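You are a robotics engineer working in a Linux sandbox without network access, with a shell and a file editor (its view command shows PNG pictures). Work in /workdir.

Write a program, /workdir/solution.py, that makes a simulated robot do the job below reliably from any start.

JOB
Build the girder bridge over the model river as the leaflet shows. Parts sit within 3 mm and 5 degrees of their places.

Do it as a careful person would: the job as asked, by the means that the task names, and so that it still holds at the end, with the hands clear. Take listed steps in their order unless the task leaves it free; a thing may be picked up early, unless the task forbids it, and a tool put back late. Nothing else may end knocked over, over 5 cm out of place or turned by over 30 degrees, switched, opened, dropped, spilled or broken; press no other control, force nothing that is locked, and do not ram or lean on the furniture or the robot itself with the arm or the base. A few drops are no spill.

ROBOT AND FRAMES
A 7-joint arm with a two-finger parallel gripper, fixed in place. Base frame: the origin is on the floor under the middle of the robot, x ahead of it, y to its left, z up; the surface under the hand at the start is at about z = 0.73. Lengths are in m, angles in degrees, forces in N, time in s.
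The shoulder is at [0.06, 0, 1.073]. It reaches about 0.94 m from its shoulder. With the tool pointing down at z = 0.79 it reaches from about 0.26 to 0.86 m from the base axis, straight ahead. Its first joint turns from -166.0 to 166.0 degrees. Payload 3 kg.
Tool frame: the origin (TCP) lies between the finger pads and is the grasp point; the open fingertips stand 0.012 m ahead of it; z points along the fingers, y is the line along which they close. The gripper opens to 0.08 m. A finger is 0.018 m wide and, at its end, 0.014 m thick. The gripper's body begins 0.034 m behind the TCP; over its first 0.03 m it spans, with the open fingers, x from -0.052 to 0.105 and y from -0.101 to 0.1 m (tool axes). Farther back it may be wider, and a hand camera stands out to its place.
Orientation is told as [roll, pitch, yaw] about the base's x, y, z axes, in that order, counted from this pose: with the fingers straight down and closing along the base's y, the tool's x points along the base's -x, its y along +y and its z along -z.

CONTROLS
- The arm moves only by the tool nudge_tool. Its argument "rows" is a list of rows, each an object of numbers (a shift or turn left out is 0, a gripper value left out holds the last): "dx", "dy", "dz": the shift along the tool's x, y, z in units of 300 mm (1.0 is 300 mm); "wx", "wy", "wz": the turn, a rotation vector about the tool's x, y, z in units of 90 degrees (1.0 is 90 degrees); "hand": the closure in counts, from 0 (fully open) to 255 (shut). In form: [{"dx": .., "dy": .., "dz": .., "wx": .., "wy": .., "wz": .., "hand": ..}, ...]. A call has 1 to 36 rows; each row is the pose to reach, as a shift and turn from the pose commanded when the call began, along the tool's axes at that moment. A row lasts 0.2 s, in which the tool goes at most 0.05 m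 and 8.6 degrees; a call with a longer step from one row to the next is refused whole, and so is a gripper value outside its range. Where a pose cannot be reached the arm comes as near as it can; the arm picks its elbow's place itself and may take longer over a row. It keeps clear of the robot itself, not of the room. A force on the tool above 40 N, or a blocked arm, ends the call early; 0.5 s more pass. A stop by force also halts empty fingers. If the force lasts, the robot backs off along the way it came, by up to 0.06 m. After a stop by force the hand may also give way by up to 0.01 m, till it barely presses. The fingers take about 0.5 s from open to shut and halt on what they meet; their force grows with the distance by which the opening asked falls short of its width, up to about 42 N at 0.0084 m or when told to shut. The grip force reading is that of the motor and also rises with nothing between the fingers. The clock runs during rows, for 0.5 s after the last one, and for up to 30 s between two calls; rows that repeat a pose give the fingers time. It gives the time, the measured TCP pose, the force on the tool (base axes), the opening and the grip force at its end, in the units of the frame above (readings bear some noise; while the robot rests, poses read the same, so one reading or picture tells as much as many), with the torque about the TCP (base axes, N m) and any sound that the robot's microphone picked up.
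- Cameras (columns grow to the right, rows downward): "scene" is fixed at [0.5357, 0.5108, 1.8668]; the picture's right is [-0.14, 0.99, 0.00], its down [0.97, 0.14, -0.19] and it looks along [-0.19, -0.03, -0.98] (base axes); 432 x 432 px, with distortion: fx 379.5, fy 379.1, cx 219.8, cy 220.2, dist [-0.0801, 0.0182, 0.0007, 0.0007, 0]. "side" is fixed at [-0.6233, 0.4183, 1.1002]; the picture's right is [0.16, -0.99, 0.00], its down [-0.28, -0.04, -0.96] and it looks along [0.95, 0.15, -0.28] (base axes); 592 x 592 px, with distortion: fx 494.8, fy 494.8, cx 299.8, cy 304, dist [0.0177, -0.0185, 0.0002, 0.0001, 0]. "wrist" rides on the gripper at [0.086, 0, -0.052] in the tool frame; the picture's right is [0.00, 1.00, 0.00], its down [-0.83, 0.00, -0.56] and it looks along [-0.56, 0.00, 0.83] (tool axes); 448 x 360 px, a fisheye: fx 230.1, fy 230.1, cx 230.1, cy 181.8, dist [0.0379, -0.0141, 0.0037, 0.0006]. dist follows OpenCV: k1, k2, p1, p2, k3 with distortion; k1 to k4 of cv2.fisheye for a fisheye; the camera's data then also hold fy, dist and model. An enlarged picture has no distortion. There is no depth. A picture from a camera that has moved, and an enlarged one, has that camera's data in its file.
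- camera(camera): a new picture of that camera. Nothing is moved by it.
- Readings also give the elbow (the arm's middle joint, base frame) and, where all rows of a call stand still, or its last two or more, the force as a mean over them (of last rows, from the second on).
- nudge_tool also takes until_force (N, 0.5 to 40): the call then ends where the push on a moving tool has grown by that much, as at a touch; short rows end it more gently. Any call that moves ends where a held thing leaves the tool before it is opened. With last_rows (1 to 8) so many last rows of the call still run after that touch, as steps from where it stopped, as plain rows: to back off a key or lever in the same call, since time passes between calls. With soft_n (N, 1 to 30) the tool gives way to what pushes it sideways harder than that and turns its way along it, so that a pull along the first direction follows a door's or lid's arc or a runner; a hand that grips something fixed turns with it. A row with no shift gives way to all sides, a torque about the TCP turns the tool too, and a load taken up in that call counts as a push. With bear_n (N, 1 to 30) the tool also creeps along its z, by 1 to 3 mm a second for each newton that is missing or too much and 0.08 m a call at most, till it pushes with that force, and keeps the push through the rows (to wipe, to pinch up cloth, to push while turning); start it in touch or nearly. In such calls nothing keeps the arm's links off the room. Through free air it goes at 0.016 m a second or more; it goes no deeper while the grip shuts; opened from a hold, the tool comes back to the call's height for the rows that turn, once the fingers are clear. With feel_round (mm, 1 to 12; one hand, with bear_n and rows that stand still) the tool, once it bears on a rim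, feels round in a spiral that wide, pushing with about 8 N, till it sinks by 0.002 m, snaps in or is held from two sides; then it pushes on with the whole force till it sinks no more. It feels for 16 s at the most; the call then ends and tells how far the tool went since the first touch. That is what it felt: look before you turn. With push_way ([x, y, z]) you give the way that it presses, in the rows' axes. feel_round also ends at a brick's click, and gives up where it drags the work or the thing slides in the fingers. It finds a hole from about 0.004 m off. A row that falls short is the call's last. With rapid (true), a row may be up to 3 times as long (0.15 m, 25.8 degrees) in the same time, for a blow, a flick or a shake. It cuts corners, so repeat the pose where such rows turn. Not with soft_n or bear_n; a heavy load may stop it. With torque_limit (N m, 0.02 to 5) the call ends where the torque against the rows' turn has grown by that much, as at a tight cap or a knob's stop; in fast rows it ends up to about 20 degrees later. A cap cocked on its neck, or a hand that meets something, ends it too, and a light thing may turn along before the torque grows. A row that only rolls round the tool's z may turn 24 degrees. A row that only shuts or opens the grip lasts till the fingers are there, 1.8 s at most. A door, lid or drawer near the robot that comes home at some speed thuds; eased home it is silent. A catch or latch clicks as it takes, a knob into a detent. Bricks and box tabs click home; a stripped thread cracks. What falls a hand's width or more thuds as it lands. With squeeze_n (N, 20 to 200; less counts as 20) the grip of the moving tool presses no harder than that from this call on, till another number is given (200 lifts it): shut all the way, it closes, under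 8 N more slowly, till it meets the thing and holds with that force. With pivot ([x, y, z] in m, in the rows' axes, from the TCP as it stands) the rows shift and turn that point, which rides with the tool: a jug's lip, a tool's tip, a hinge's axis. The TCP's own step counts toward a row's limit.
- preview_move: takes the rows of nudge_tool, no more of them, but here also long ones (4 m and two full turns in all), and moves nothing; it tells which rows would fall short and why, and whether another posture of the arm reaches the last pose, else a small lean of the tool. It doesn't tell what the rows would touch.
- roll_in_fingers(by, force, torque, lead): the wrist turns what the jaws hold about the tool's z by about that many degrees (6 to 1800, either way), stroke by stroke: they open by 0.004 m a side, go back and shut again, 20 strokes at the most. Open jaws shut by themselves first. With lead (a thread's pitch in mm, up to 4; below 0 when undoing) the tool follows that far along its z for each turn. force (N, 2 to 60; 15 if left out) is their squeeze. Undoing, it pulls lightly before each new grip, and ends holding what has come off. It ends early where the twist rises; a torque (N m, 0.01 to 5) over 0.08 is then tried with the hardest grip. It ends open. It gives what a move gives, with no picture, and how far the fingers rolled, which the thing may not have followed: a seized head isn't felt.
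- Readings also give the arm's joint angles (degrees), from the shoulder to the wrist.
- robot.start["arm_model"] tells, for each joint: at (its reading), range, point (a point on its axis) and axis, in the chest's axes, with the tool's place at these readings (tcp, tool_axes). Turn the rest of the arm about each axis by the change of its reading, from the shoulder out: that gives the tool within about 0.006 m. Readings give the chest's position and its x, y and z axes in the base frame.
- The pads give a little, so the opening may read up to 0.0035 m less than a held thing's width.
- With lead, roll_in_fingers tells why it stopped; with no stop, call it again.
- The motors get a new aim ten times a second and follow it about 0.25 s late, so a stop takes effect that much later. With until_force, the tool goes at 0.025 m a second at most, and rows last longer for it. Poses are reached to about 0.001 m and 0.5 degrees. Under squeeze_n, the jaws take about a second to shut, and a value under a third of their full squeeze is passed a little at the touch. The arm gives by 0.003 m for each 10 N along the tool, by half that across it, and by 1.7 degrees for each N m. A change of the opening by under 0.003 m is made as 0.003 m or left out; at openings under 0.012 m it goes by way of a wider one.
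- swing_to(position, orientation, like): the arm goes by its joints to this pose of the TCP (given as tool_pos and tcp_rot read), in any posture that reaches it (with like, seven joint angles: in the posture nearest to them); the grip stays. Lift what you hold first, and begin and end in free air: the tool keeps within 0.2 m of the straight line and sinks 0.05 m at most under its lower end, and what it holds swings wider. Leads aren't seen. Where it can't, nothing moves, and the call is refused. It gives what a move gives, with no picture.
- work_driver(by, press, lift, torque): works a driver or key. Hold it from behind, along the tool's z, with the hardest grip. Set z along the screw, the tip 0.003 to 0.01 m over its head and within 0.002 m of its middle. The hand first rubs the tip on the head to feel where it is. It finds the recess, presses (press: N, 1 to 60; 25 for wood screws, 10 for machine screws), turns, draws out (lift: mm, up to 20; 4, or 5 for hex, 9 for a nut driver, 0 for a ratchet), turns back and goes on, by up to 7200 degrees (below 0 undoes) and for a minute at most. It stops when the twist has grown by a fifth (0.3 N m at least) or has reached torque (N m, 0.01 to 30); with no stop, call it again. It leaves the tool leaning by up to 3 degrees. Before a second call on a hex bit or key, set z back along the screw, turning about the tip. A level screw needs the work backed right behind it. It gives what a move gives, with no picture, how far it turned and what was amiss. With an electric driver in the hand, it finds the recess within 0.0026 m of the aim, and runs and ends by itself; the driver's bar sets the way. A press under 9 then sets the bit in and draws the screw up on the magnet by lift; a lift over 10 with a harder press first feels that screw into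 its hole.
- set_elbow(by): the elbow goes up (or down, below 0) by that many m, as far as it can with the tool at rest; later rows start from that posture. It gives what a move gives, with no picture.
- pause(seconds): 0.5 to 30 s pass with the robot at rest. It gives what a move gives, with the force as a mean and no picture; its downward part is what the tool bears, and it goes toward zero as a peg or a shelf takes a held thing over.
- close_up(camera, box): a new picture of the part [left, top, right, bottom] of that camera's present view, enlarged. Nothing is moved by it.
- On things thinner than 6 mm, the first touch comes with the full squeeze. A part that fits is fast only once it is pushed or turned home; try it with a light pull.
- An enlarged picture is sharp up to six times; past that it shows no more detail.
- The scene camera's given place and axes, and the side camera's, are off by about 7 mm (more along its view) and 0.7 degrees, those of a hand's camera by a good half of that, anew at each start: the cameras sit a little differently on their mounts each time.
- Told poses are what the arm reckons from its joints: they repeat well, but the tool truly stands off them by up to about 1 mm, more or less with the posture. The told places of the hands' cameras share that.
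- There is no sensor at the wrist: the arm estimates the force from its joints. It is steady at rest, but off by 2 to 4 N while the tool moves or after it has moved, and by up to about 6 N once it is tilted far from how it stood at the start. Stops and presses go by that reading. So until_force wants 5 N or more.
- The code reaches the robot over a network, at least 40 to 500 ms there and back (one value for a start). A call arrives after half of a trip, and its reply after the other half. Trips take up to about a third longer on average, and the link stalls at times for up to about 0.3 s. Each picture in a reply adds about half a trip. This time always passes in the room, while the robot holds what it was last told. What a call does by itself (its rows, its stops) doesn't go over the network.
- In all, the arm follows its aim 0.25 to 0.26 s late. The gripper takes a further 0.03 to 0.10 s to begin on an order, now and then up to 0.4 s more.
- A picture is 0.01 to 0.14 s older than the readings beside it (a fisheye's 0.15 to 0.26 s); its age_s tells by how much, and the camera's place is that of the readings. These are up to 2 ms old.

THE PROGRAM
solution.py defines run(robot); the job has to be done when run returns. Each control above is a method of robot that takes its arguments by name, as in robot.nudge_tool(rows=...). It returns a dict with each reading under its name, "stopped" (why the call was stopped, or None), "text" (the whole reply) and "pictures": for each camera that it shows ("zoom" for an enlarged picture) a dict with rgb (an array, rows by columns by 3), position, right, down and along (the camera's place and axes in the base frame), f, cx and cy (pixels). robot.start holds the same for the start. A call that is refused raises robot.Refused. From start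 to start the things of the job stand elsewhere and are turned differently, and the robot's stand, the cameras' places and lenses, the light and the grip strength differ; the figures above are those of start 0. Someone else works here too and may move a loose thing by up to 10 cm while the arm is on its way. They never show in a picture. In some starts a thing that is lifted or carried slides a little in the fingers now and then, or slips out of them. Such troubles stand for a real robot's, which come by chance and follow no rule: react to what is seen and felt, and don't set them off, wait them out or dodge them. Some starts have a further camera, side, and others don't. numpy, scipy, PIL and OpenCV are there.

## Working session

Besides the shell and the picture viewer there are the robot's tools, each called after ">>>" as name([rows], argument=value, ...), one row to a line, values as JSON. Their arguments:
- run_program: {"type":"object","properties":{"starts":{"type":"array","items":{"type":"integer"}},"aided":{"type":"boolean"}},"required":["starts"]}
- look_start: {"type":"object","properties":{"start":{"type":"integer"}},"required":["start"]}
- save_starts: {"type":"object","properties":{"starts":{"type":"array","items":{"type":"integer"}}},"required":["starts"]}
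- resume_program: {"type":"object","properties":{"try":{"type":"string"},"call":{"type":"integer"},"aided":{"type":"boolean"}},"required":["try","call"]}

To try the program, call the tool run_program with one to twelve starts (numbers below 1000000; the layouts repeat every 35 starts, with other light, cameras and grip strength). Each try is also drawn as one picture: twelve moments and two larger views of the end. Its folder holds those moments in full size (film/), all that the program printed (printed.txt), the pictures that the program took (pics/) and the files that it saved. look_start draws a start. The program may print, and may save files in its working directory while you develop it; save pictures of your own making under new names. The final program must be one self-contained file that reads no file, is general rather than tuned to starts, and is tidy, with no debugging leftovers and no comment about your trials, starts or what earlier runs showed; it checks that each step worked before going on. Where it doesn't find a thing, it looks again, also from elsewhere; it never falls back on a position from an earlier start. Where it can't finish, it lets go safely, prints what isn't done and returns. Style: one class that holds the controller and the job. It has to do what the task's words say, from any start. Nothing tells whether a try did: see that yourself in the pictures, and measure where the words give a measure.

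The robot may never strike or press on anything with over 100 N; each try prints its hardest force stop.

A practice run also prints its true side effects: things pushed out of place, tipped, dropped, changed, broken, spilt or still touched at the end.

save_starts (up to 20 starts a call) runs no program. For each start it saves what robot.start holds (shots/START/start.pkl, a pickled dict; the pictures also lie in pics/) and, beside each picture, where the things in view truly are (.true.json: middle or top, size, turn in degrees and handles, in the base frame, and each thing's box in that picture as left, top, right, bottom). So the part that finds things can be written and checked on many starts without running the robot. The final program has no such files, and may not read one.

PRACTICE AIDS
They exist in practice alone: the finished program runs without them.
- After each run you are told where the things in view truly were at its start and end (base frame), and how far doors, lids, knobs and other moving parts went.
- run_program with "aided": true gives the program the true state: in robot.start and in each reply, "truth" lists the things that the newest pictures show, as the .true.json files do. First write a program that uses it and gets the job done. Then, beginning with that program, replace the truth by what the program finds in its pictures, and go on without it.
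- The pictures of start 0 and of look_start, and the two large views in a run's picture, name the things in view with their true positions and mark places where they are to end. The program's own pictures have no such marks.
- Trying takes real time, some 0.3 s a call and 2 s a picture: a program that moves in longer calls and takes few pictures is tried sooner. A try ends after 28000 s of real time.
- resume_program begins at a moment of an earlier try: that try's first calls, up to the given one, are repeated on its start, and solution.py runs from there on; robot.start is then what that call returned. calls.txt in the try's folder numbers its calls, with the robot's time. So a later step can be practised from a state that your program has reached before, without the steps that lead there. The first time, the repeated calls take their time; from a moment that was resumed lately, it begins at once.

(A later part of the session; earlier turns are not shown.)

```bash
cd /workdir && cat src/e_main.py
```

```text
# ---------------------------------------------------------------- the job

def across(x, z):
    return shift(x, 0, z) @ turn(Z, 90)


# The leaflet's steps: each part with its place on the base and the depth to which it engages.
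STEPS = [Record(shape=shape, place=place, depth=depth) for shape, places, depth in (
    (PIER, [across(x, 15) for x in (-85, 85)], 9),
    (CAP, [across(x, 61) for x in (-85, 85)], 9),
    (GIRDER, [shift(0, y, 65) for y in (-30, 30)], 13),
    (BEAM, [across(x, 90) for x in (-96, 96, -32, 32)], 13),
    (TRACK, [shift(0, 0, 99)], 11),
    (RAILING, [shift(0, y, 100) for y in (-45, 45)], 10)) for place in places]
KINDS = (TRACK, GIRDER, BEAM, CAP, RAILING, PIER)
HALF_TURNS = (np.eye(4), turn(Z, 180))

# Parts of the wrist camera's view.
WIDE, MIDDLE, NEAR = [30, 10, 430, 300], [110, 10, 350, 250], [70, 10, 390, 290]
# Doubts: shifts along and turns about three axes.
ON_TABLE = (20, 20, 0.5, 0.1, 0.1, 10)
LYING = (10, 10, 3, 4, 4, 10)
IN_FINGERS = (4, 0.5, 2, 0.4, 3, 0.4)

SAFE_LEVEL = TABLE + 75
TOPS = TABLE + np.array([0.4, 8.4, 15.4])
TOUCH = 7.0


class BridgeBuilder:
    """Moves the arm, keeps track of where everything is, and builds the bridge."""

    def __init__(self, robot):
        self.robot = robot
        self.offset = np.eye(4)
        self.note(robot.start)
        self.camera_on_hand = inv(self.tool) @ camera_of(robot.start['pictures']['wrist'])
        self.mount = np.eye(4)
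        self.base = None
        self.boards, self.room_things = [], [(TABLE_TOP, shift(z=TABLE))]
        self.loose, self.built = [], []
        self.held = None

    # ------------------------------------------------------------ what is known

    def note(self, reply):
        axes = Rotation.from_euler('xyz', reply['tcp_rot'], degrees=True).as_matrix() @ TOOL_DOWN
        self.tool = frame(np.multiply(reply['tool_pos'], 1000), axes) @ self.offset
        self.opening = reply['width'] * 1000
        self.swivel = abs(reply['joint angles'][2])
        return reply

    def bridge(self):
        if self.base is None:
            return []
        return [(BASE, self.base)] + [(step.shape, self.base @ step.place) for step in self.built]

    def things(self, without=None):
        """Everything on the table, as (shape, pose) pairs."""
        return (self.bridge() + [(BOARD, pose) for pose in self.boards]
                + [(part.shape, part.pose) for part in self.loose if part is not without])

    def obstacles(self, without=None):
        return boxes_of(self.things(without) + self.room_things)

    def missing(self, shape):
        """How many parts of a kind are neither built in, held nor found."""
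        known = self.built + self.loose + [self.held] * (self.held is not None)
        return sum(step.shape is shape for step in STEPS) - sum(thing.shape is shape for thing in known)

    # ------------------------------------------------------------ moving

    def follow(self, poses, opening=None, **options):
        """Moves the tool through the poses; gives the reason if it was stopped."""
        for first in range(0, len(poses), 20):
            rows = rows_of(self.tool, poses[first:first + 20])
            if opening is not None:
                rows[0]['hand'] = float(np.clip(255 * (1 - opening / 80), 0, 255))
            stopped = self.note(self.robot.nudge_tool(rows=rows, **options))['stopped']
            if stopped:
                return stopped
        return None

    def go(self, poses, opening=None):
        """A move through free air, which has to arrive."""
        stopped = self.follow(poses + poses[-1:], opening)
        distance, angle = gap(self.tool, poses[-1])
        if stopped or distance > 5 or angle > 3:
            raise RuntimeError(stopped or 'the arm fell short of its aim')

    def feel_to(self, tool):
        """A slow move that ends at a touch; gives the height that was left to go."""
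        self.follow(blend(self.tool, tool, most_shift=10, most_turn=2), until_force=TOUCH)
        return self.tool[2, 3] - tool[2, 3]

    def lowest(self, tool):
        """The height of the lowest point of the hand and of what it holds."""
        centres, axes, halves = boxes_of([(make_hand(self.opening), tool)] + self.load(tool))
        return (centres[:, 2] - (abs(axes[:, 2]) * halves).sum(1)).min()

    def load(self, tool):
        return [(self.held.shape, tool @ self.held.pose)] if self.held else []

    def above(self, tool, level=SAFE_LEVEL):
        """The tool pose raised until nothing of the hand or its load is below the level."""
        return raised(tool, max(level - self.lowest(tool), 0))

    def travel(self, goal, opening=None):
        """Goes to a pose above the things, on the lowest way that clears them."""
        obstacles, hand = self.obstacles(), make_hand(max(self.opening, opening or 0))
        routes = []
        for level in np.arange(SAFE_LEVEL, TABLE + 330, 20):
            ends = self.above(self.tool, level), self.above(goal, level)
            crossing = blend(*ends)
            spare = room(hand, crossing, obstacles) + 7
            if self.held:
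                spare = min(spare, clearance(boxes_of([t for tool in crossing for t in self.load(tool)]), obstacles).min())
            routes.append((min(spare, 14) - level / 100, ends, crossing))
            if spare >= 14:
                break
        _, ends, crossing = max(routes, key=lambda route: route[0])
        self.go(blend(self.tool, ends[0]) + crossing + blend(ends[1], goal), opening)
        if self.swivel > 25:
            self.note(self.robot.set_elbow(by=0.1))

    def reachable(self, tools):
        """Asks the arm whether it could pass through these poses in turn."""
        poses = [p for a, b in zip([self.tool] + tools, tools) for p in blend(a, b, most_shift=400, most_turn=60)]
        return not self.robot.preview_move(rows=rows_of(self.tool, poses)).get('would fall short')

    # ------------------------------------------------------------ looking

    def photograph(self, box):
        view = make_view(self.robot.close_up(camera='wrist', box=box)['pictures']['zoom'], self.mount)
        reading, self.tool = self.tool @ inv(self.offset), view.told @ inv(self.camera_on_hand)
        self.offset = inv(reading) @ self.tool
        view.hand = [(make_hand(self.opening, with_camera=False), self.tool)]
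        return view

    def look(self, target, distance, twist=None, lean=0):
        """Aims the wrist camera at a point from above, by choice with this twist and from this lean."""
        twist = twist_of(self.tool) if twist is None else twist
        obstacles, options = self.obstacles(), []
        for turned, leaned in product((0, 30, -30, 60, -60, 100, -100, 140, -140, 180), (0, 12, -12, 24, 36)):
            axes = tool_at(np.r_[target, twist + turned, 0, 21 - lean - leaned, 0])[:3, :3]
            tool = frame(target - axes @ (CAMERA + distance * unit(np.array([-0.385, 0, 1]))), axes)
            cramped = max(15 - room(make_hand(80), [tool], obstacles), 0) + max(SAFE_LEVEL - self.lowest(tool), 0)
            options.append((strain(tool) + cramped + abs(turned) / 100 + abs(leaned) / 12, tool))
        self.travel(min(options, key=lambda option: option[0])[1], None if self.held else 80)

    def overlook(self, point, farthest):
        """A wide picture from high up, taken on the way from the shoulder to a point."""
        toward = (point - SHOULDER) * (1, 1, 0)
        spot = SHOULDER + unit(toward) * min(max(np.linalg.norm(toward) - 20, 400), farthest)
        self.travel(self.above(tool_at(np.r_[spot, 0, 0, 8, 0]), TABLE + 330), 80)
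        return self.photograph(WIDE)

    def find_base(self, view):
        """Finds the base in a picture or, failing that, from the hand in several directions."""
        ahead = self.tool[:3, 3] - SHOULDER
        for angle in (0, 30, -30, 60, -60, None):
            found = detect(view, BASE, [shift(z=TABLE)], self.tool[:3, 3], 700, 5, doubt=(20, 20, 8, 1, 1, 10))
            if found and found[0].score > 0.4:
                return levelled(found[0].pose)
            if angle is not None:
                view = self.overlook(SHOULDER + apply(turn(Z, angle), ahead), 300)
        raise RuntimeError('the base is nowhere to be seen')

    def find_leaflet(self, view):
        """The leaflet, which leans away from the robot, or None."""
        for found in detect(view, LEAFLET, [shift(z=TABLE) @ LEAFLET_LEAN], self.tool[:3, 3], 800, 8,
                            doubt=(30, 30, 15, 0.5, 0.5, 10)):
            if found.score > 0.3 and found.pose[:2, 1] @ (found.pose[:3, 3] - SHOULDER)[:2] > 0:
                return levelled(found.pose) @ LEAFLET_LEAN
        return None

    def survey(self):
        """Finds the base, the leaflet, the boards, the wall and the parts."""
        size = len(self.robot.start['pictures']['scene']['rgb'])
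        scene = make_view(self.robot.close_up(camera='scene', box=[0, 0, size, size])['pictures']['zoom'])
        leaflet = self.find_leaflet(scene)
        self.base = self.find_base(scene)
        overview = self.overlook(self.base[:3, 3], 600)
        self.base = self.find_base(overview)
        self.calibrate(overview)
        leaflet = self.find_leaflet(overview) if leaflet is None else leaflet
        if leaflet is not None:
            self.room_things.append((LEAFLET, fit(LEAFLET, leaflet, [overview], (15, 15, 1, 0.5, 0.5, 1.5), 15).pose))
        girders = detect(overview, GIRDER, [shift(z=TABLE + 8)], self.base[:3, 3], 600, 4, count=6)
        for girder in girders:
            if girder.score > 0.15 and all(gap(girder.pose, pose)[0] > 250 for pose in self.boards):
                self.boards.append(self.board_under(girder.pose))
        for index in np.argsort([-heading(pose[:3, 3] - SHOULDER) for pose in self.boards]):
            self.survey_board(index)

    def calibrate(self, overview):
        """Learns how the camera truly sits on the hand, from views of the base with the wrist turned."""
        views = [overview]
        for twist, lean in ((50, 15), (-45, -10), (-135, 20)):
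            self.look(apply(self.base, BASE.middle), 250, twist, lean)
            views.append(self.photograph(MIDDLE))
            for view in views:
                view.camera = view.told @ self.mount
            result = fit(BASE, levelled(self.base), views, ON_TABLE, 8, mount_doubt=(4, 4, 6, 0.5, 0.5, 0.5))
            self.base, self.mount = result.pose, result.mount
        if result.match < 0.3:
            raise RuntimeError('the base looks different from view to view')

    def board_under(self, girder):
        """The board that holds a girder along its far side."""
        options = [levelled(girder) @ half @ shift(y=-116) for half in HALF_TURNS]
        return min(options, key=lambda pose: np.linalg.norm(pose[:3, 3] - SHOULDER))

    def survey_board(self, index):
        board = self.boards[index]
        centre = apply(board, np.array([0, -20, 0]))
        self.look(centre, 400, 0)
        wide = self.photograph(WIDE)
        view = self.photograph(MIDDLE)
        self.add_parts(view, centre, 300, KINDS[:4])
        for part in self.loose:
            if part.shape is GIRDER and gap(self.board_under(part.pose), board)[0] < 30:
                board = self.board_under(part.pose)
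        parts = [(part.shape, part.pose) for part in self.loose]
        board = self.boards[index] = fit(BOARD, board, [view], (2, 2, 0.3, 0.1, 0.1, 0.5), 2, others=parts).pose
        wall = find_wall(wide, board, np.sign(board[:3, 0] @ (board[:3, 3] - self.base[:3, 3])))
        if wall is not None:
            self.room_things.append((WALL, wall))
        railing = fit(RAILING, board @ shift(0, 74, 9), [view], (1, 1, 0.5, 1, 0.2, 0.3), 1.5, others=parts)
        if colour_match(view, RAILING, railing.pose) > 0.25:
            self.loose.append(railing)
        self.add_parts(view, centre, 300, KINDS[4:])

    def add_parts(self, view, centre, reach, kinds, ups=(Z, Y), height=TABLE + 6):
        """Adds the parts of these kinds that show in a picture and are not yet known."""
        for shape in kinds:
            if self.missing(shape) <= 0:
                continue
            for found in detect(view, shape, [resting(shape, up, height) for up in ups], centre, reach):
                solid = [(part.shape, part.pose) for part in self.loose] + self.bridge()[1:] + self.room_things[1:]
                if found.score > 0.3 and all(overlap((shape, found.pose), thing) < 2.5 for thing in solid):
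                    self.loose.append(found)

    def search(self, shape, near):
        """Looks for a part that isn't where it was thought to be: near a point first, then everywhere."""
        spots = [near[:3, 3]] + [pose[:3, 3] for pose in [self.base] + self.boards]
        for spot, (twist, lean) in product(spots, ((None, 0), (-90, 15))):
            centre = np.r_[spot[:2], TABLE]
            self.look(centre, 380, twist, lean)
            self.add_parts(self.photograph(MIDDLE), centre, 300, [shape], (Z, Y, -Z, X))
            if any(part.shape is shape for part in self.loose):
                return
        raise RuntimeError(f'no {shape.name} is to be seen')

    # ------------------------------------------------------------ planning

    def plans(self, part, goals, up, extras=0):
        """Grasps that take a part from where it lies to one of the goal poses, the best first."""
        around, elsewhere = self.obstacles(), self.obstacles(part)
        grasp_costs, widths, poses = grasps(part.shape, up)
        picks, drops = part.pose @ poses, np.array(goals)[:, None] @ poses
        turning = abs(twist_of(picks) - twist_of(self.tool)) + abs(twist_of(picks) - twist_of(drops))
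        costs = grasp_costs + strain(picks) + strain(drops) + turning / 600 + np.reshape(extras, (-1, 1))

        @cache
        def fingers_room(k):
            return max((min(room(make_hand(widths[k] + 2 * side), [picks[k], raised(picks[k], 40)], around), 0) - loss,
                        widths[k] + 2 * side) for side, loss in ((7, 0), (3.5, 0.3)))

        plans = []
        for index in np.argsort(costs, axis=None)[:600]:
            goal, k = divmod(index, len(poses))
            if costs[goal, k] > min([15] + [plan.cost + 0.7 for plan in plans]):
                break
            spare, opening = fingers_room(k)
            if spare > -3:
                tight = min(room(make_hand(widths[k] + 6), [drops[goal, k], raised(drops[goal, k], 40)], elsewhere), 0)
                if tight > -3:
                    plans.append(Record(cost=costs[goal, k] - spare - tight, goal=goals[goal], grasp=poses[k],
                                        width=widths[k], opening=opening))
        return sorted(plans, key=lambda plan: plan.cost)

    def plans_to_stand(self, part, goals):
        """Grasps that stand a fallen part on its end, from where it can be turned upright."""
        obstacles, lying = self.obstacles(part), part.pose
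        spots = [apply(board, np.array([x, y, 8])) for board in self.boards for x in (-70, 0, 70) for y in (-110, -50, 10)]
        post = make_solid([block(25, 25, (3, 100))])
        spots.sort(key=lambda spot: np.linalg.norm(spot - lying[:3, 3]) / 20
                   - clearance(boxes_of([(post, frame(spot))]), obstacles, 80).min())
        stands = [shift(*spot[:2]) @ turn(Z, angle) @ resting(part.shape, end, spot[2])
                  for spot, end, angle in product(spots[:2], (X, -X), range(0, 360, 45))]
        onward = []
        for part.pose in stands:
            onward.append(min((plan.cost for plan in self.plans(part, goals, Z)), default=np.inf))
        part.pose = lying
        return self.plans(part, stands, up_axis(lying), onward)

    def plan_for(self, part, step):
        """The next transfer of a part on its way into the bridge."""
        goals = [self.base @ step.place @ half for half in HALF_TURNS]
        up = up_axis(part.pose)
        direct = up[2] > 0 or up[0] != 0
        for plan in (self.plans(part, goals, Z) if direct else self.plans_to_stand(part, goals))[:8]:
            pick, drop = part.pose @ plan.grasp, plan.goal @ plan.grasp
            if self.reachable([raised(pick, 80), pick, raised(pick, 120), raised(drop, 50), drop]):
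                plan.step = step if direct else None
                return plan
        raise RuntimeError(f'there is no way to grip the {part.shape.name}')

    # ------------------------------------------------------------ handling

    def locate(self, part, view):
        """Corrects a loose part's pose from a close picture; tells whether it is still there."""
        others = self.things(part)
        starts = [part.pose @ shift(x, y) for x, y in ((0, 0), (4, 0), (-4, 0), (0, 3), (0, -3))]
        best = max((fit(part.shape, part.pose, [view], LYING, 2, others=others, start=start) for start in starts),
                   key=lambda result: result.match)
        if best.match < 0.35 or best.count < 30 or colour_match(view, part.shape, best.pose, others) < 0.1:
            return False
        part.pose = best.pose
        up = up_axis(best.pose)
        height = apply(best.pose, part.shape.corners)[:, 2].mean() - abs(up) @ (part.shape.high - part.shape.middle)
        level = min(TOPS, key=lambda top: abs(top - height))
        if abs(level - height) < 3 and best.pose[2, :3] @ up > np.cos(np.radians(1.5)):
            middle = frame(apply(best.pose, part.shape.middle))
            flat = middle @ shift(z=level - height) @ turn(np.degrees(np.cross(best.pose[:3, :3] @ up, Z))) @ inv(middle)
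            part.pose = fit(part.shape, flat @ best.pose, [view], (5, 5, 0.1, 0.1, 0.1, 5), 1.5, others=others).pose
        return True

    def pick(self, part, step):
        """Takes a part up on its way to its place in a step; gives the plan."""
        for _ in range(4):
            plan, expected = self.plan_for(part, step), part.pose
            self.travel(self.above(expected @ plan.grasp), plan.opening)
            if not self.locate(part, self.photograph(NEAR)):
                self.loose = [other for other in self.loose if other is not part]
                raise RuntimeError(f'the {part.shape.name} is not where it was')
            distance, angle = gap(expected, part.pose)
            if distance < 4 and angle < 4:
                break
        tool = part.pose @ plan.grasp
        self.go(blend(self.tool, self.above(tool)))
        if self.feel_to(tool) > 2.5:
            raise RuntimeError(f'the fingers met something beside the {part.shape.name}')
        self.follow([self.tool] * 2, 0, squeeze_n=40)
        if not plan.width - 4 < self.opening < plan.width + 2:
            raise RuntimeError(f'the fingers did not close on the {part.shape.name}')
        self.loose = [other for other in self.loose if other is not part]
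        self.held = Record(shape=part.shape, pose=self.squared(inv(self.tool) @ part.pose, plan), width=plan.width,
                           grip=plan.grasp[:3, 3])
        self.go(blend(self.tool, raised(self.tool, 20), most_shift=7) + [raised(self.tool, 50)])
        return plan

    @staticmethod
    def squared(pose, plan):
        """A part's pose in the tool's frame once the jaws have squared and centred it."""
        closing = np.round(plan.grasp[:3, 1])
        pose = turn(np.degrees(np.cross(pose[:3, :3] @ closing, Y))) @ pose
        return shift(y=-apply(pose, plan.grasp[:3, 3])[1]) @ pose

    def check_hold(self, view):
        """Measures how the held part sits in the fingers, where it may have slid."""
        held = self.held
        if self.opening < held.width - 4:
            raise RuntimeError(f'the {held.shape.name} has left the fingers')
        expected = self.tool @ held.pose
        starts = [self.tool @ shift(x, 0, z) @ turn(Y, pitch) @ held.pose
                  for x, z, pitch in product((0, 4, -4), (0, 3), (0, 4, -4))]
        best = max((fit(held.shape, expected, [view], IN_FINGERS, 1.5, self.tool, start=start) for start in starts),
                   key=lambda result: result.match - 0.005 * result.strain)
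        if best.match < 0.3:
            raise RuntimeError(f'the {held.shape.name} cannot be made out in the fingers')
        # The jaws centre what they hold, which shows where their middle truly is.
        aside = shift(y=apply(inv(self.tool) @ best.pose, held.grip)[1])
        self.tool, self.offset = self.tool @ aside, self.offset @ aside
        self.camera_on_hand = inv(aside) @ self.camera_on_hand
        held.pose = inv(self.tool) @ best.pose

    def check_base(self, view):
        """Measures where the base stands, by all that is built on it."""
        whole = assembly([(BASE, np.eye(4))] + [(step.shape, step.place) for step in self.built])
        result = fit(whole, levelled(self.base), [view], ON_TABLE, 1.5, others=self.load(self.tool))
        if result.match < 0.3:
            raise RuntimeError('the base is not where it was')
        self.base = result.pose

    def let_go(self):
        self.follow([self.tool] * 2, self.held.width + 6)
        self.held = None
        self.go(blend(self.tool, raised(self.tool, 25), most_shift=12) + [raised(self.tool, 50)])

    def build_in(self, step, goal):
        """Lowers the held part into its place and lets go."""
        place = inv(self.base) @ goal

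        def aim(height):
            return shift(z=height) @ self.base @ place @ inv(self.held.pose)

        def measure():
            view = self.photograph(NEAR)
            self.check_hold(view)
            self.check_base(view)

        top = max(apply(pose, shape.corners)[:, 2].max() for shape, pose in self.bridge())
        self.travel(self.above(aim(step.depth + 5), top + 15))
        measure()
        for _ in range(4):
            for _ in range(3):
                self.feel_to(aim(step.depth + 4))
                measure()
                distance, angle = gap(self.tool, aim(step.depth + 4))
                if distance < 1.5 and angle < 0.7:
                    break
            self.follow([aim(step.depth + 2)] * 2)
            if self.feel_to(aim(0.6)) < 2:
                return self.let_go()
            self.go(blend(self.tool, aim(step.depth + 4), most_shift=8))
        raise RuntimeError(f'the {step.shape.name} does not go home')

    def set_down(self, goal):
        """Puts the held part down on a level top."""
        shape = self.held.shape
        self.travel(self.above(goal @ inv(self.held.pose)))
        self.check_hold(self.photograph(NEAR))
        self.go(blend(self.tool, self.above(goal @ inv(self.held.pose))))
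        self.feel_to(shift(z=-2) @ goal @ inv(self.held.pose))
        self.loose.append(Record(shape=shape, pose=self.tool @ self.held.pose))
        self.let_go()

    def confirm(self, step):
        """Looks at a part that was just built in, and counts it as built if it sits right."""
        others, expected = self.bridge(), self.base @ step.place
        self.travel(self.above(self.tool @ shift(y=40), self.lowest(self.tool) + 20))
        view = self.photograph(NEAR)
        result = fit(step.shape, expected, [view], (2, 2, 2, 0.2, 2, 2), 2, expected, others)
        distance, angle = gap(result.pose, expected)
        if result.match > 0.3 and distance < 2.5 and angle < 2.5:
            self.built.append(step)
        elif result.match > 0.3:
            self.loose.append(result)

    def recover(self):
        """Gets the hand free after a step has gone wrong."""
        if self.held and self.opening < self.held.width - 4:
            self.held = None
        if self.held:
            self.let_go()
        else:
            self.follow([self.tool] * 2, min(self.opening + 10, 80))
            self.follow(blend(self.tool, self.above(self.tool), most_shift=15))

    def complete(self, step):
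        for _ in range(8):
            try:
                if not any(part.shape is step.shape for part in self.loose):
                    self.search(step.shape, self.tool)
                part = max((part for part in self.loose if part.shape is step.shape),
                           key=lambda part: part.pose[2, 2] - gap(part.pose, self.base @ step.place)[0] / 2000)
                plan = self.pick(part, step)
                if plan.step is None:
                    self.set_down(plan.goal)
                    continue
                self.build_in(step, plan.goal)
                self.confirm(step)
                if self.built and self.built[-1] is step:
                    return
            except RuntimeError as trouble:
                print(f'Trying again: {trouble}.')
                self.recover()
        raise RuntimeError(f'the {step.shape.name} could not be built in')

    def run(self):
        try:
            self.survey()
            for step in STEPS:
                self.complete(step)
            print('The bridge is built.')
        except (RuntimeError, self.robot.Refused) as trouble:
            print(f'Stopped: {trouble}. Not built in:', ', '.join(step.shape.name for step in STEPS[len(self.built):]))
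        self.follow(blend(self.tool, self.above(self.tool, TABLE + 220)))


def run(robot):
    BridgeBuilder(robot).run()
```

```bash
cd /workdir && cat dev/mk.sh dev/footer.py dev/offline.py dev/sum.py dev/slides.py dev/truth.py; ls runs | tail -40; nproc; free -g
```

```text
#!/bin/bash
# mk.sh [final|extra-file]
cd /workdir
if [ "$1" = final ]; then cat src/*.py > solution.py; else cat src/*.py dev/footer.py $1 > solution.py; fi
python -m py_compile solution.py && wc -l solution.py


# ======== development logging ========
import pickle as _pk, time as _tm, sys as _sys, traceback as _tb
np.set_printoptions(suppress=True, linewidth=200, formatter={'float': lambda v: f'{v:.1f}'.replace('-0.0', '0.0').removesuffix('.0')})
_LOG = open('log.txt', 'w', buffering=1); _PICS = []; _FITS = []; _T0 = _tm.time()
def _say(*a): print(f'[{_tm.time()-_T0:5.0f}]', *a, file=_LOG)
_mv = make_view
def make_view(picture, *a):
    v = _mv(picture, *a); v.id = len(_PICS) - 1; return v
def _ps(p):
    e = Rotation.from_matrix(p[:3, :3]).as_euler('xyz', degrees=True); return f'{p[:3,3].round(1)}{e.round(1)}'
class _Proxy:
    def __init__(s, r): s._r = r; s.start = r.start; s.Refused = r.Refused; s.n = 0; s.b = None
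    def __getattr__(s, name):
        f = getattr(s._r, name)
        def call(**kw):
            r = f(**kw); s.n += 1
            if name == 'close_up':
                b = s.b
                _PICS.append(dict(pic=r['pictures']['zoom'], call=s.n, truth=r.get('truth'), tool=camera_of(r['pictures']['zoom']) @ inv(b.camera_on_hand), width=b.opening, mount=b.mount.copy(), where=_sys._getframe(2).f_code.co_name))
                _say(f'  #{s.n} pic {len(_PICS)-1} creep', step_of(inv(b.tool) @ _PICS[-1]['tool']) if kw['camera'] == 'wrist' else '')
            elif name == 'preview_move':
                if r.get('would fall short'): _say(f'  #{s.n} preview', r['text'][:300].replace('\n', ' '))
            else:
                M = frame(np.multiply(r['tool_pos'], 1000), Rotation.from_euler('xyz', r['tcp_rot'], degrees=True).as_matrix() @ TOOL_DOWN)
                if 'rows' not in kw: s.C = M
                else: s.C = s.C @ pose_of(np.array([kw['rows'][-1].get(k, 0) for k in ('dx', 'dy', 'dz', 'wx', 'wy', 'wz')]) * ([300] * 3 + [90] * 3))
                e = step_of(inv(s.C) @ M)
                if r['stopped']: s.C = M
                _say(f"  #{s.n} {name[:5]} {len(kw.get('rows', []))} {[k[:5] for k in kw if k != 'rows']} t={r['t']}", M[:3, 3].round(1), r['tcp_rot'], 'e', e.round(1), 'F', np.round(r['wrist_force']), 'w', round(r['width'] * 1000, 1), 'q3', round(r['joint angles'][2]), (r['stopped'] or '')[:70])
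            return r
        return call
def _state(b):
    return dict(base=None if b.base is None else b.base.copy(), boards=[p.copy() for p in b.boards], loose=[(p.shape.name, p.pose.copy()) for p in b.loose], built=[(s.shape.name, s.place) for s in b.built],
                held=b.held and (b.held.shape.name, b.held.pose.copy()), tool=b.tool.copy(), mount=b.mount.copy(), room=[(getattr(s, 'name', 'wall'), p) for s, p in b.room_things[1:]])
_fit = fit
def fit(shape, pose, views, *a, **k):
    r = _fit(shape, pose, views, *a, **k)
    _FITS.append((views[-1].id, shape.name, r.pose, r.match, r.count, r.strain, pose)); return r
def _wrap(name):
    f = getattr(BridgeBuilder, name)
    def g(b, *a, **k):
        n = len(_FITS); held = b.held and b.held.pose.copy(); base = None if b.base is None else b.base.copy()
        if name in ('complete', 'search', 'set_down', 'recover'): _say('==', name, getattr(getattr(a[0], 'shape', a[0]), 'name', '') if a else '', len(b.built))
        try:
            r = f(b, *a, **k)
        except RuntimeError as e:
            if not getattr(e, 'seen', 0): e.seen = 1; _say('!!', name, e, [round(x[3], 2) for x in _FITS[n:]][:8])
            raise
        finally:
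            if _PICS and name in ('locate', 'check_base', 'check_hold', 'confirm', 'survey_board', 'calibrate', 'add_parts'): _PICS[-1]['state'] = _state(b)
        F = _FITS[n:]; best = max(F, key=lambda x: x[3]) if F else None
        if name == 'check_hold': _say('  hold', step_of(b.held.pose @ inv(held)), f'm={best[3]:.2f} n={best[4]}')
        if name == 'check_base': _say('  base', step_of(inv(base) @ b.base), f'z={b.base[2,3]:.1f} m={best[3]:.2f} n={best[4]}')
        if name in ('locate', 'confirm') and best: _say(' ', name, best[1], r, step_of(inv(best[6]) @ best[2]), _ps(best[2]), f'm={best[3]:.2f} n={best[4]}')
        if name == 'plan_for': _say('  plan', f'{r.cost:.2f}', 'grasp', _ps(r.grasp), 'open', r.opening, 'direct' if r.step else 'stand')
        if name == 'calibrate': _say('  mount', step_of(b.mount), _ps(b.base), f'm={F[-1][3]:.2f}')
        if name == 'survey':
            for p in b.loose: _say('  loose', p.shape.name, _ps(p.pose), round(getattr(p, 'score', 0), 2))
            for s, p in b.room_things[1:] + [(BOARD, p) for p in b.boards]: _say('  fixed', getattr(s, 'name', 'wall'), _ps(p))
        return r
    setattr(BridgeBuilder, name, g)
for _n in ('complete', 'search', 'set_down', 'recover', 'check_hold', 'check_base', 'locate', 'confirm', 'plan_for', 'calibrate', 'survey', 'survey_board', 'add_parts', 'pick', 'build_in', 'go'): _wrap(_n)
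def run(robot):
    p = _Proxy(robot); b = p.b = BridgeBuilder(p); p.C = b.tool.copy()
    try:
        _DEV(b) if '_DEV' in globals() else b.run()
    except Exception:
        _say(_tb.format_exc()); print(_tb.format_exc()[-600:])
    finally:
        _pk.dump((_PICS, _FITS), open('log.pkl', 'wb')); _say('end')
import sys; sys.path.insert(0,'/workdir/dev')
from vis import *; from truth import truth
G=load(); globals().update({k:v for k,v in G.items() if not k.startswith('__')})
NAMES={'stone pier':(PIER,90),'pier cap':(CAP,90),'cross beam':(BEAM,90),'plate girder':(GIRDER,0),'bridge railing':(RAILING,0),'track deck':(TRACK,0),'river base':(BASE,0)}
def true_pose(t):
    """approximate: tilt direction unknown"""
    sh,dy=NAMES[t['name']]; c=np.array(t['centre'])*1000
    up=Y if t['tilt']>60 else Z
    p=shift(*c[:2])@turn(Z,t['yaw']+dy)@resting(sh,up,0)
    p[2,3]+=c[2]-apply(p,sh.middle)[2]
    return sh,p
class Fake:
    Refused=ValueError
    def __init__(s,i): s.start=pickle.load(open(f'/workdir/shots/{i}/start.pkl','rb'))
def world(i):
    b=BridgeBuilder(Fake(i)); T=truth(i); b.reachable=lambda tools:True
    for t in T:
        if t['name']=='river base': b.base=levelled(true_pose(t)[1])
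        elif t['name'] in NAMES:
            sh,p=true_pose(t); b.loose.append(Record(shape=sh,pose=p,tilt=t['tilt']))
            if sh is GIRDER: b.boards.append(b.board_under(p))
        elif 'leaflet' in t['name']:
            b.room_things.append((LEAFLET,shift(*np.array(t['centre'])*1000)@turn(Z,t['yaw'])@shift(0,-96.5,-133)@LEAFLET_LEAN))
    r=min(b.boards,key=lambda p:heading(p[:3,3]-SHOULDER))
    s=np.sign(r[:3,0]@(r[:3,3]-b.base[:3,3]))
    b.room_things.append((WALL,r@turn(Z,-90*s)@shift(0,270,0)))
    return b
def ps(p):
    return f'{p[:3,3].round(1)}{Rotation.from_matrix(p[:3,:3]).as_euler("xyz",degrees=True).round(0)}'
SH={s.name:s for s in (BASE,PIER,CAP,GIRDER,BEAM,TRACK,RAILING,BOARD,LEAFLET)}; SH['wall']=WALL
def logs(run): return pickle.load(open(f'/workdir/runs/{run}/log.pkl','rb'))
def restore(st):
    b=BridgeBuilder(Fake(0)); b.reachable=lambda t:True; b.base=st['base']; b.boards=st['boards']; b.tool=st['tool']; b.mount=st['mount']
    b.loose=[Record(shape=SH[n],pose=p) for n,p in st['loose']]; b.built=[s for s in STEPS if any(n==s.shape.name and np.allclose(p,s.place) for n,p in st['built'])]
    b.room_things+=[(SH[n],p) for n,p in st['room']]
    if st['held']: b.held=Record(shape=SH[st['held'][0]],pose=st['held'][1])
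    return b
def view_of(P):
    v=make_view(P['pic'],P['mount']); v.hand=[(make_hand(P['width'],False),P['tool'])] if P['call']>1 else []; return v
def show(run,ids,out='/workdir/tmp/a.png',cols=3,scale=1,fits=False,bare=False):
    ims=[]
    for r,i in ([(run,i) for i in ids] if run else ids):
        P,F=logs(r); v=view_of(P[i]); st=next((P[k]['state'] for k in list(range(i,len(P)))+list(range(i,0,-1)) if 'state' in P[k])); b=restore(st)
        T=[t for t in b.things() if t[0] is not BOARD]+(b.load(P[i]['tool']) if b.held else [])
        if fits: T=[(SH[f[1]],f[2],f'{f[3]:.2f}',(0,0,255)) for f in F if f[0]==i and f[1] in SH]
        im=draw(G,v,[] if bare else T,scale,others=[] if fits else T); cv2.putText(im,f'{r} {i} {P[i]["where"]}',(3,12),0,.4,(0,255,255)); ims.append(im)
    tile(ims,cols,out)
if __name__=='__main__':
  for i in map(int,sys.argv[1:]) if sys.argv[1:] else range(35):
    b=world(i); out=[]; t0=time.time()
    for step in STEPS:
        for n in range(3):
            c=[p for p in b.loose if p.shape is step.shape]
            if not c: out.append('none'); b.built.append(step); break
            part=max(c,key=lambda part: part.pose[2, 2] - gap(part.pose, b.base @ step.place)[0] / 2000)
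            try: plan=b.plan_for(part,step)
            except RuntimeError as e: out.append(f'FAIL:{step.shape.name}'); b.loose=[p for p in b.loose if p is not part]; b.built.append(step); break
            b.tool=plan.goal@plan.grasp
            pitch=np.degrees(np.arccos(-b.tool[2,2]))
            out.append(f'{step.shape.name[:2]}{"" if plan.step else "S"}:{plan.cost:.1f}'+(f'/p{pitch:.0f}' if pitch>1 else ''))
            if plan.step: b.loose=[p for p in b.loose if p is not part]; b.built.append(step); break
            part.pose=plan.goal
    print(i,' '.join(out),f'{time.time()-t0:.0f}s',flush=True)
import sys,glob,re
for d in sorted(glob.glob(f'/workdir/runs/{sys.argv[1]}*'),key=lambda d:int(d.split('start')[-1])):
    L=open(d+'/log.txt').read().split('\n'); cur=''
    print('##',d.split('/')[-1],'layout',int(d.split('start')[-1])%35,L[-2][:8], open(d+'/printed.txt').read().strip().split('\n')[-1][:70])
    n=0
    for i,l in enumerate(L):
        if '== complete' in l: cur=l.split('complete ')[1]
        if '!!' in l or 'Error' in l:
            n+=1
            if n<=int(sys.argv[2] if sys.argv[2:] else 4): print(f'   {i+1} [{cur}]',re.sub(r'np.float64|; the commanded.*one','',l[8:])[:150])
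    if n>4: print('   ...',n)
import sys,re,glob
for d in sorted(glob.glob(f'/workdir/runs/{sys.argv[1]}*')):
    out=[]
    for l in open(d+'/log.txt'):
        if '== complete' in l: cur=l.split('complete ')[1].strip(); k=0
        if '  hold' in l:
            v=[float(x) for x in re.search(r'hold \[([^\]]*)',l).group(1).split()]; k+=1
            if max(abs(v[0]),abs(v[2]))>2.2 or abs(v[4])>2.2: out.append(f'{cur}/{k}: x{v[0]} z{v[2]} p{v[4]} {l.split()[-2]}')
    if out: print(d.split('/')[-1],'; '.join(out))
import json,glob,numpy as np
def truth(i):
    out=[]
    for f in sorted(glob.glob(f'/workdir/shots/{i}/pics/*.true.json')):
        for t in json.load(open(f))['things']:
            if not any(o['name']==t['name'] and o['centre']==t['centre'] for o in out): out.append(t)
    return out
if __name__=='__main__':
  for i in range(35):
    T=truth(i)
    print('==',i,len(T))
    s=''
    for t in sorted(T,key=lambda t:t['name']):
        c=t['centre']
        s+=f" {t['name'].split()[-1][:5]}({c[0]:.2f},{c[1]:.2f},{c[2]:.3f},r{np.hypot(c[0]-.06,c[1]):.2f},y{t['yaw']:.0f}"+(f",T{t['tilt']}" if t['tilt'] else '')+")"
    print(s)
003_start1
004_start1
005_start1
006_start1
007_start3
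008_start35
008_start37
008_start38
008_start43
008_start47
008_start48
008_start49
008_start51
008_start56
008_start57
008_start61
008_start66
009_start1
010_start1
011_start1
012_start1
012_start6
013_start0
013_start10
013_start11
013_start12
013_start13
013_start2
013_start4
013_start5
013_start7
013_start9
2
               total        used        free      shared  buff/cache   available
Mem:               3           0           3           0           0           3
Swap:              0           0           0
```

```bash
cd /workdir && cat shots/3/pics/*scene*.true.json | head -c 5000; ls shots/3 shots/3/pics; ls runs/013_start0 | head -30
```

```text
{"time_s": 0.0, "things": [{"name": "river base", "centre": [0.427, 0.447, 0.742], "size": [0.29, 0.13, 0.024], "yaw": -103.0, "tilt": 0, "foot_top_z": [0.73, 0.754], "box": [199, 188, 252, 285]}, {"name": "stone pier", "centre": [0.142, 0.646, 0.765], "size": [0.032, 0.08, 0.055], "yaw": -140.0, "tilt": 0, "foot_top_z": [0.738, 0.793], "box": [322, 252, 355, 276]}, {"name": "pier cap", "centre": [0.119, 0.512, 0.745], "size": [0.038, 0.09, 0.017], "yaw": -109.0, "tilt": 11, "foot_top_z": [0.73, 0.76], "box": [311, 215, 341, 228]}, {"name": "plate girder", "centre": [0.259, 0.764, 0.757], "size": [0.23, 0.006, 0.038], "yaw": -44.0, "tilt": 0, "foot_top_z": [0.738, 0.776], "box": [279, 298, 355, 335]}, {"name": "cross beam", "centre": [0.276, 0.621, 0.748], "size": [0.012, 0.104, 0.02], "yaw": -142.0, "tilt": 0, "foot_top_z": [0.738, 0.758], "box": [276, 260, 309, 283]}, {"name": "cross beam", "centre": [0.206, 0.565, 0.748], "size": [0.012, 0.104, 0.02], "yaw": 6.0, "tilt": 0, "foot_top_z": [0.738, 0.758], "box": [297, 230, 317, 263]}, {"name": "bridge railing", "centre": [0.23, 0.734, 0.758], "size": [0.204, 0.006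, 0.038], "yaw": -44.0, "tilt": 0, "foot_top_z": [0.739, 0.777], "box": [289, 287, 357, 318]}, {"name": "stone pier", "centre": [0.785, 0.079, 0.757], "size": [0.032, 0.08, 0.055], "yaw": 143.0, "tilt": 0, "foot_top_z": [0.73, 0.785], "box": [70, 150, 93, 180]}, {"name": "pier cap", "centre": [0.553, 0.086, 0.746], "size": [0.038, 0.09, 0.017], "yaw": -38.0, "tilt": 10, "foot_top_z": [0.73, 0.762], "box": [140, 131, 162, 159]}, {"name": "plate girder", "centre": [0.728, 0.297, 0.757], "size": [0.23, 0.006, 0.038], "yaw": -45.0, "tilt": 0, "foot_top_z": [0.738, 0.776], "box": [83, 204, 151, 239]}, {"name": "cross beam", "centre": [0.599, 0.179, 0.748], "size": [0.012, 0.104, 0.02], "yaw": 35.0, "tilt": 0, "foot_top_z": [0.738, 0.758], "box": [132, 163, 161, 186]}, {"name": "cross beam", "centre": [0.476, 0.24, 0.736], "size": [0.012, 0.104, 0.02], "yaw": 135.0, "tilt": 90, "foot_top_z": [0.73, 0.742], "box": [179, 164, 198, 196]}, {"name": "bridge railing", "centre": [0.699, 0.267, 0.758], "size": [0.204, 0.006, 0.038], "yaw": -45.0, "tilt": 0, "foot_top_z": [0.739, 0.777], "box": [93, 194, 153, 224]}, {"name": "track deck", "centre": [0.653, 0.221, 0.747], "size": [0.23, 0.058, 0.018], "yaw": -45.0, "tilt": 0, "foot_top_z": [0.738, 0.755], "box": [98, 170, 171, 216]}, {"name": "bridge parts board", "centre": [0.178, 0.681, 0.743], "size": [0.25, 0.31, 0.026], "yaw": -44.0, "tilt": 0, "foot_top_z": [0.73, 0.756], "box": [271, 218, 384, 346]}]}shots/3:
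pics
start.pkl

shots/3/pics:
000_scene.json
000_scene.png
000_scene.true.json
000_side.json
000_side.png
000_side.true.json
000_wrist.json
000_wrist.png
000_wrist.true.json
calls.txt
film
film.png
log.pkl
log.txt
pics
printed.txt
solution.py
```

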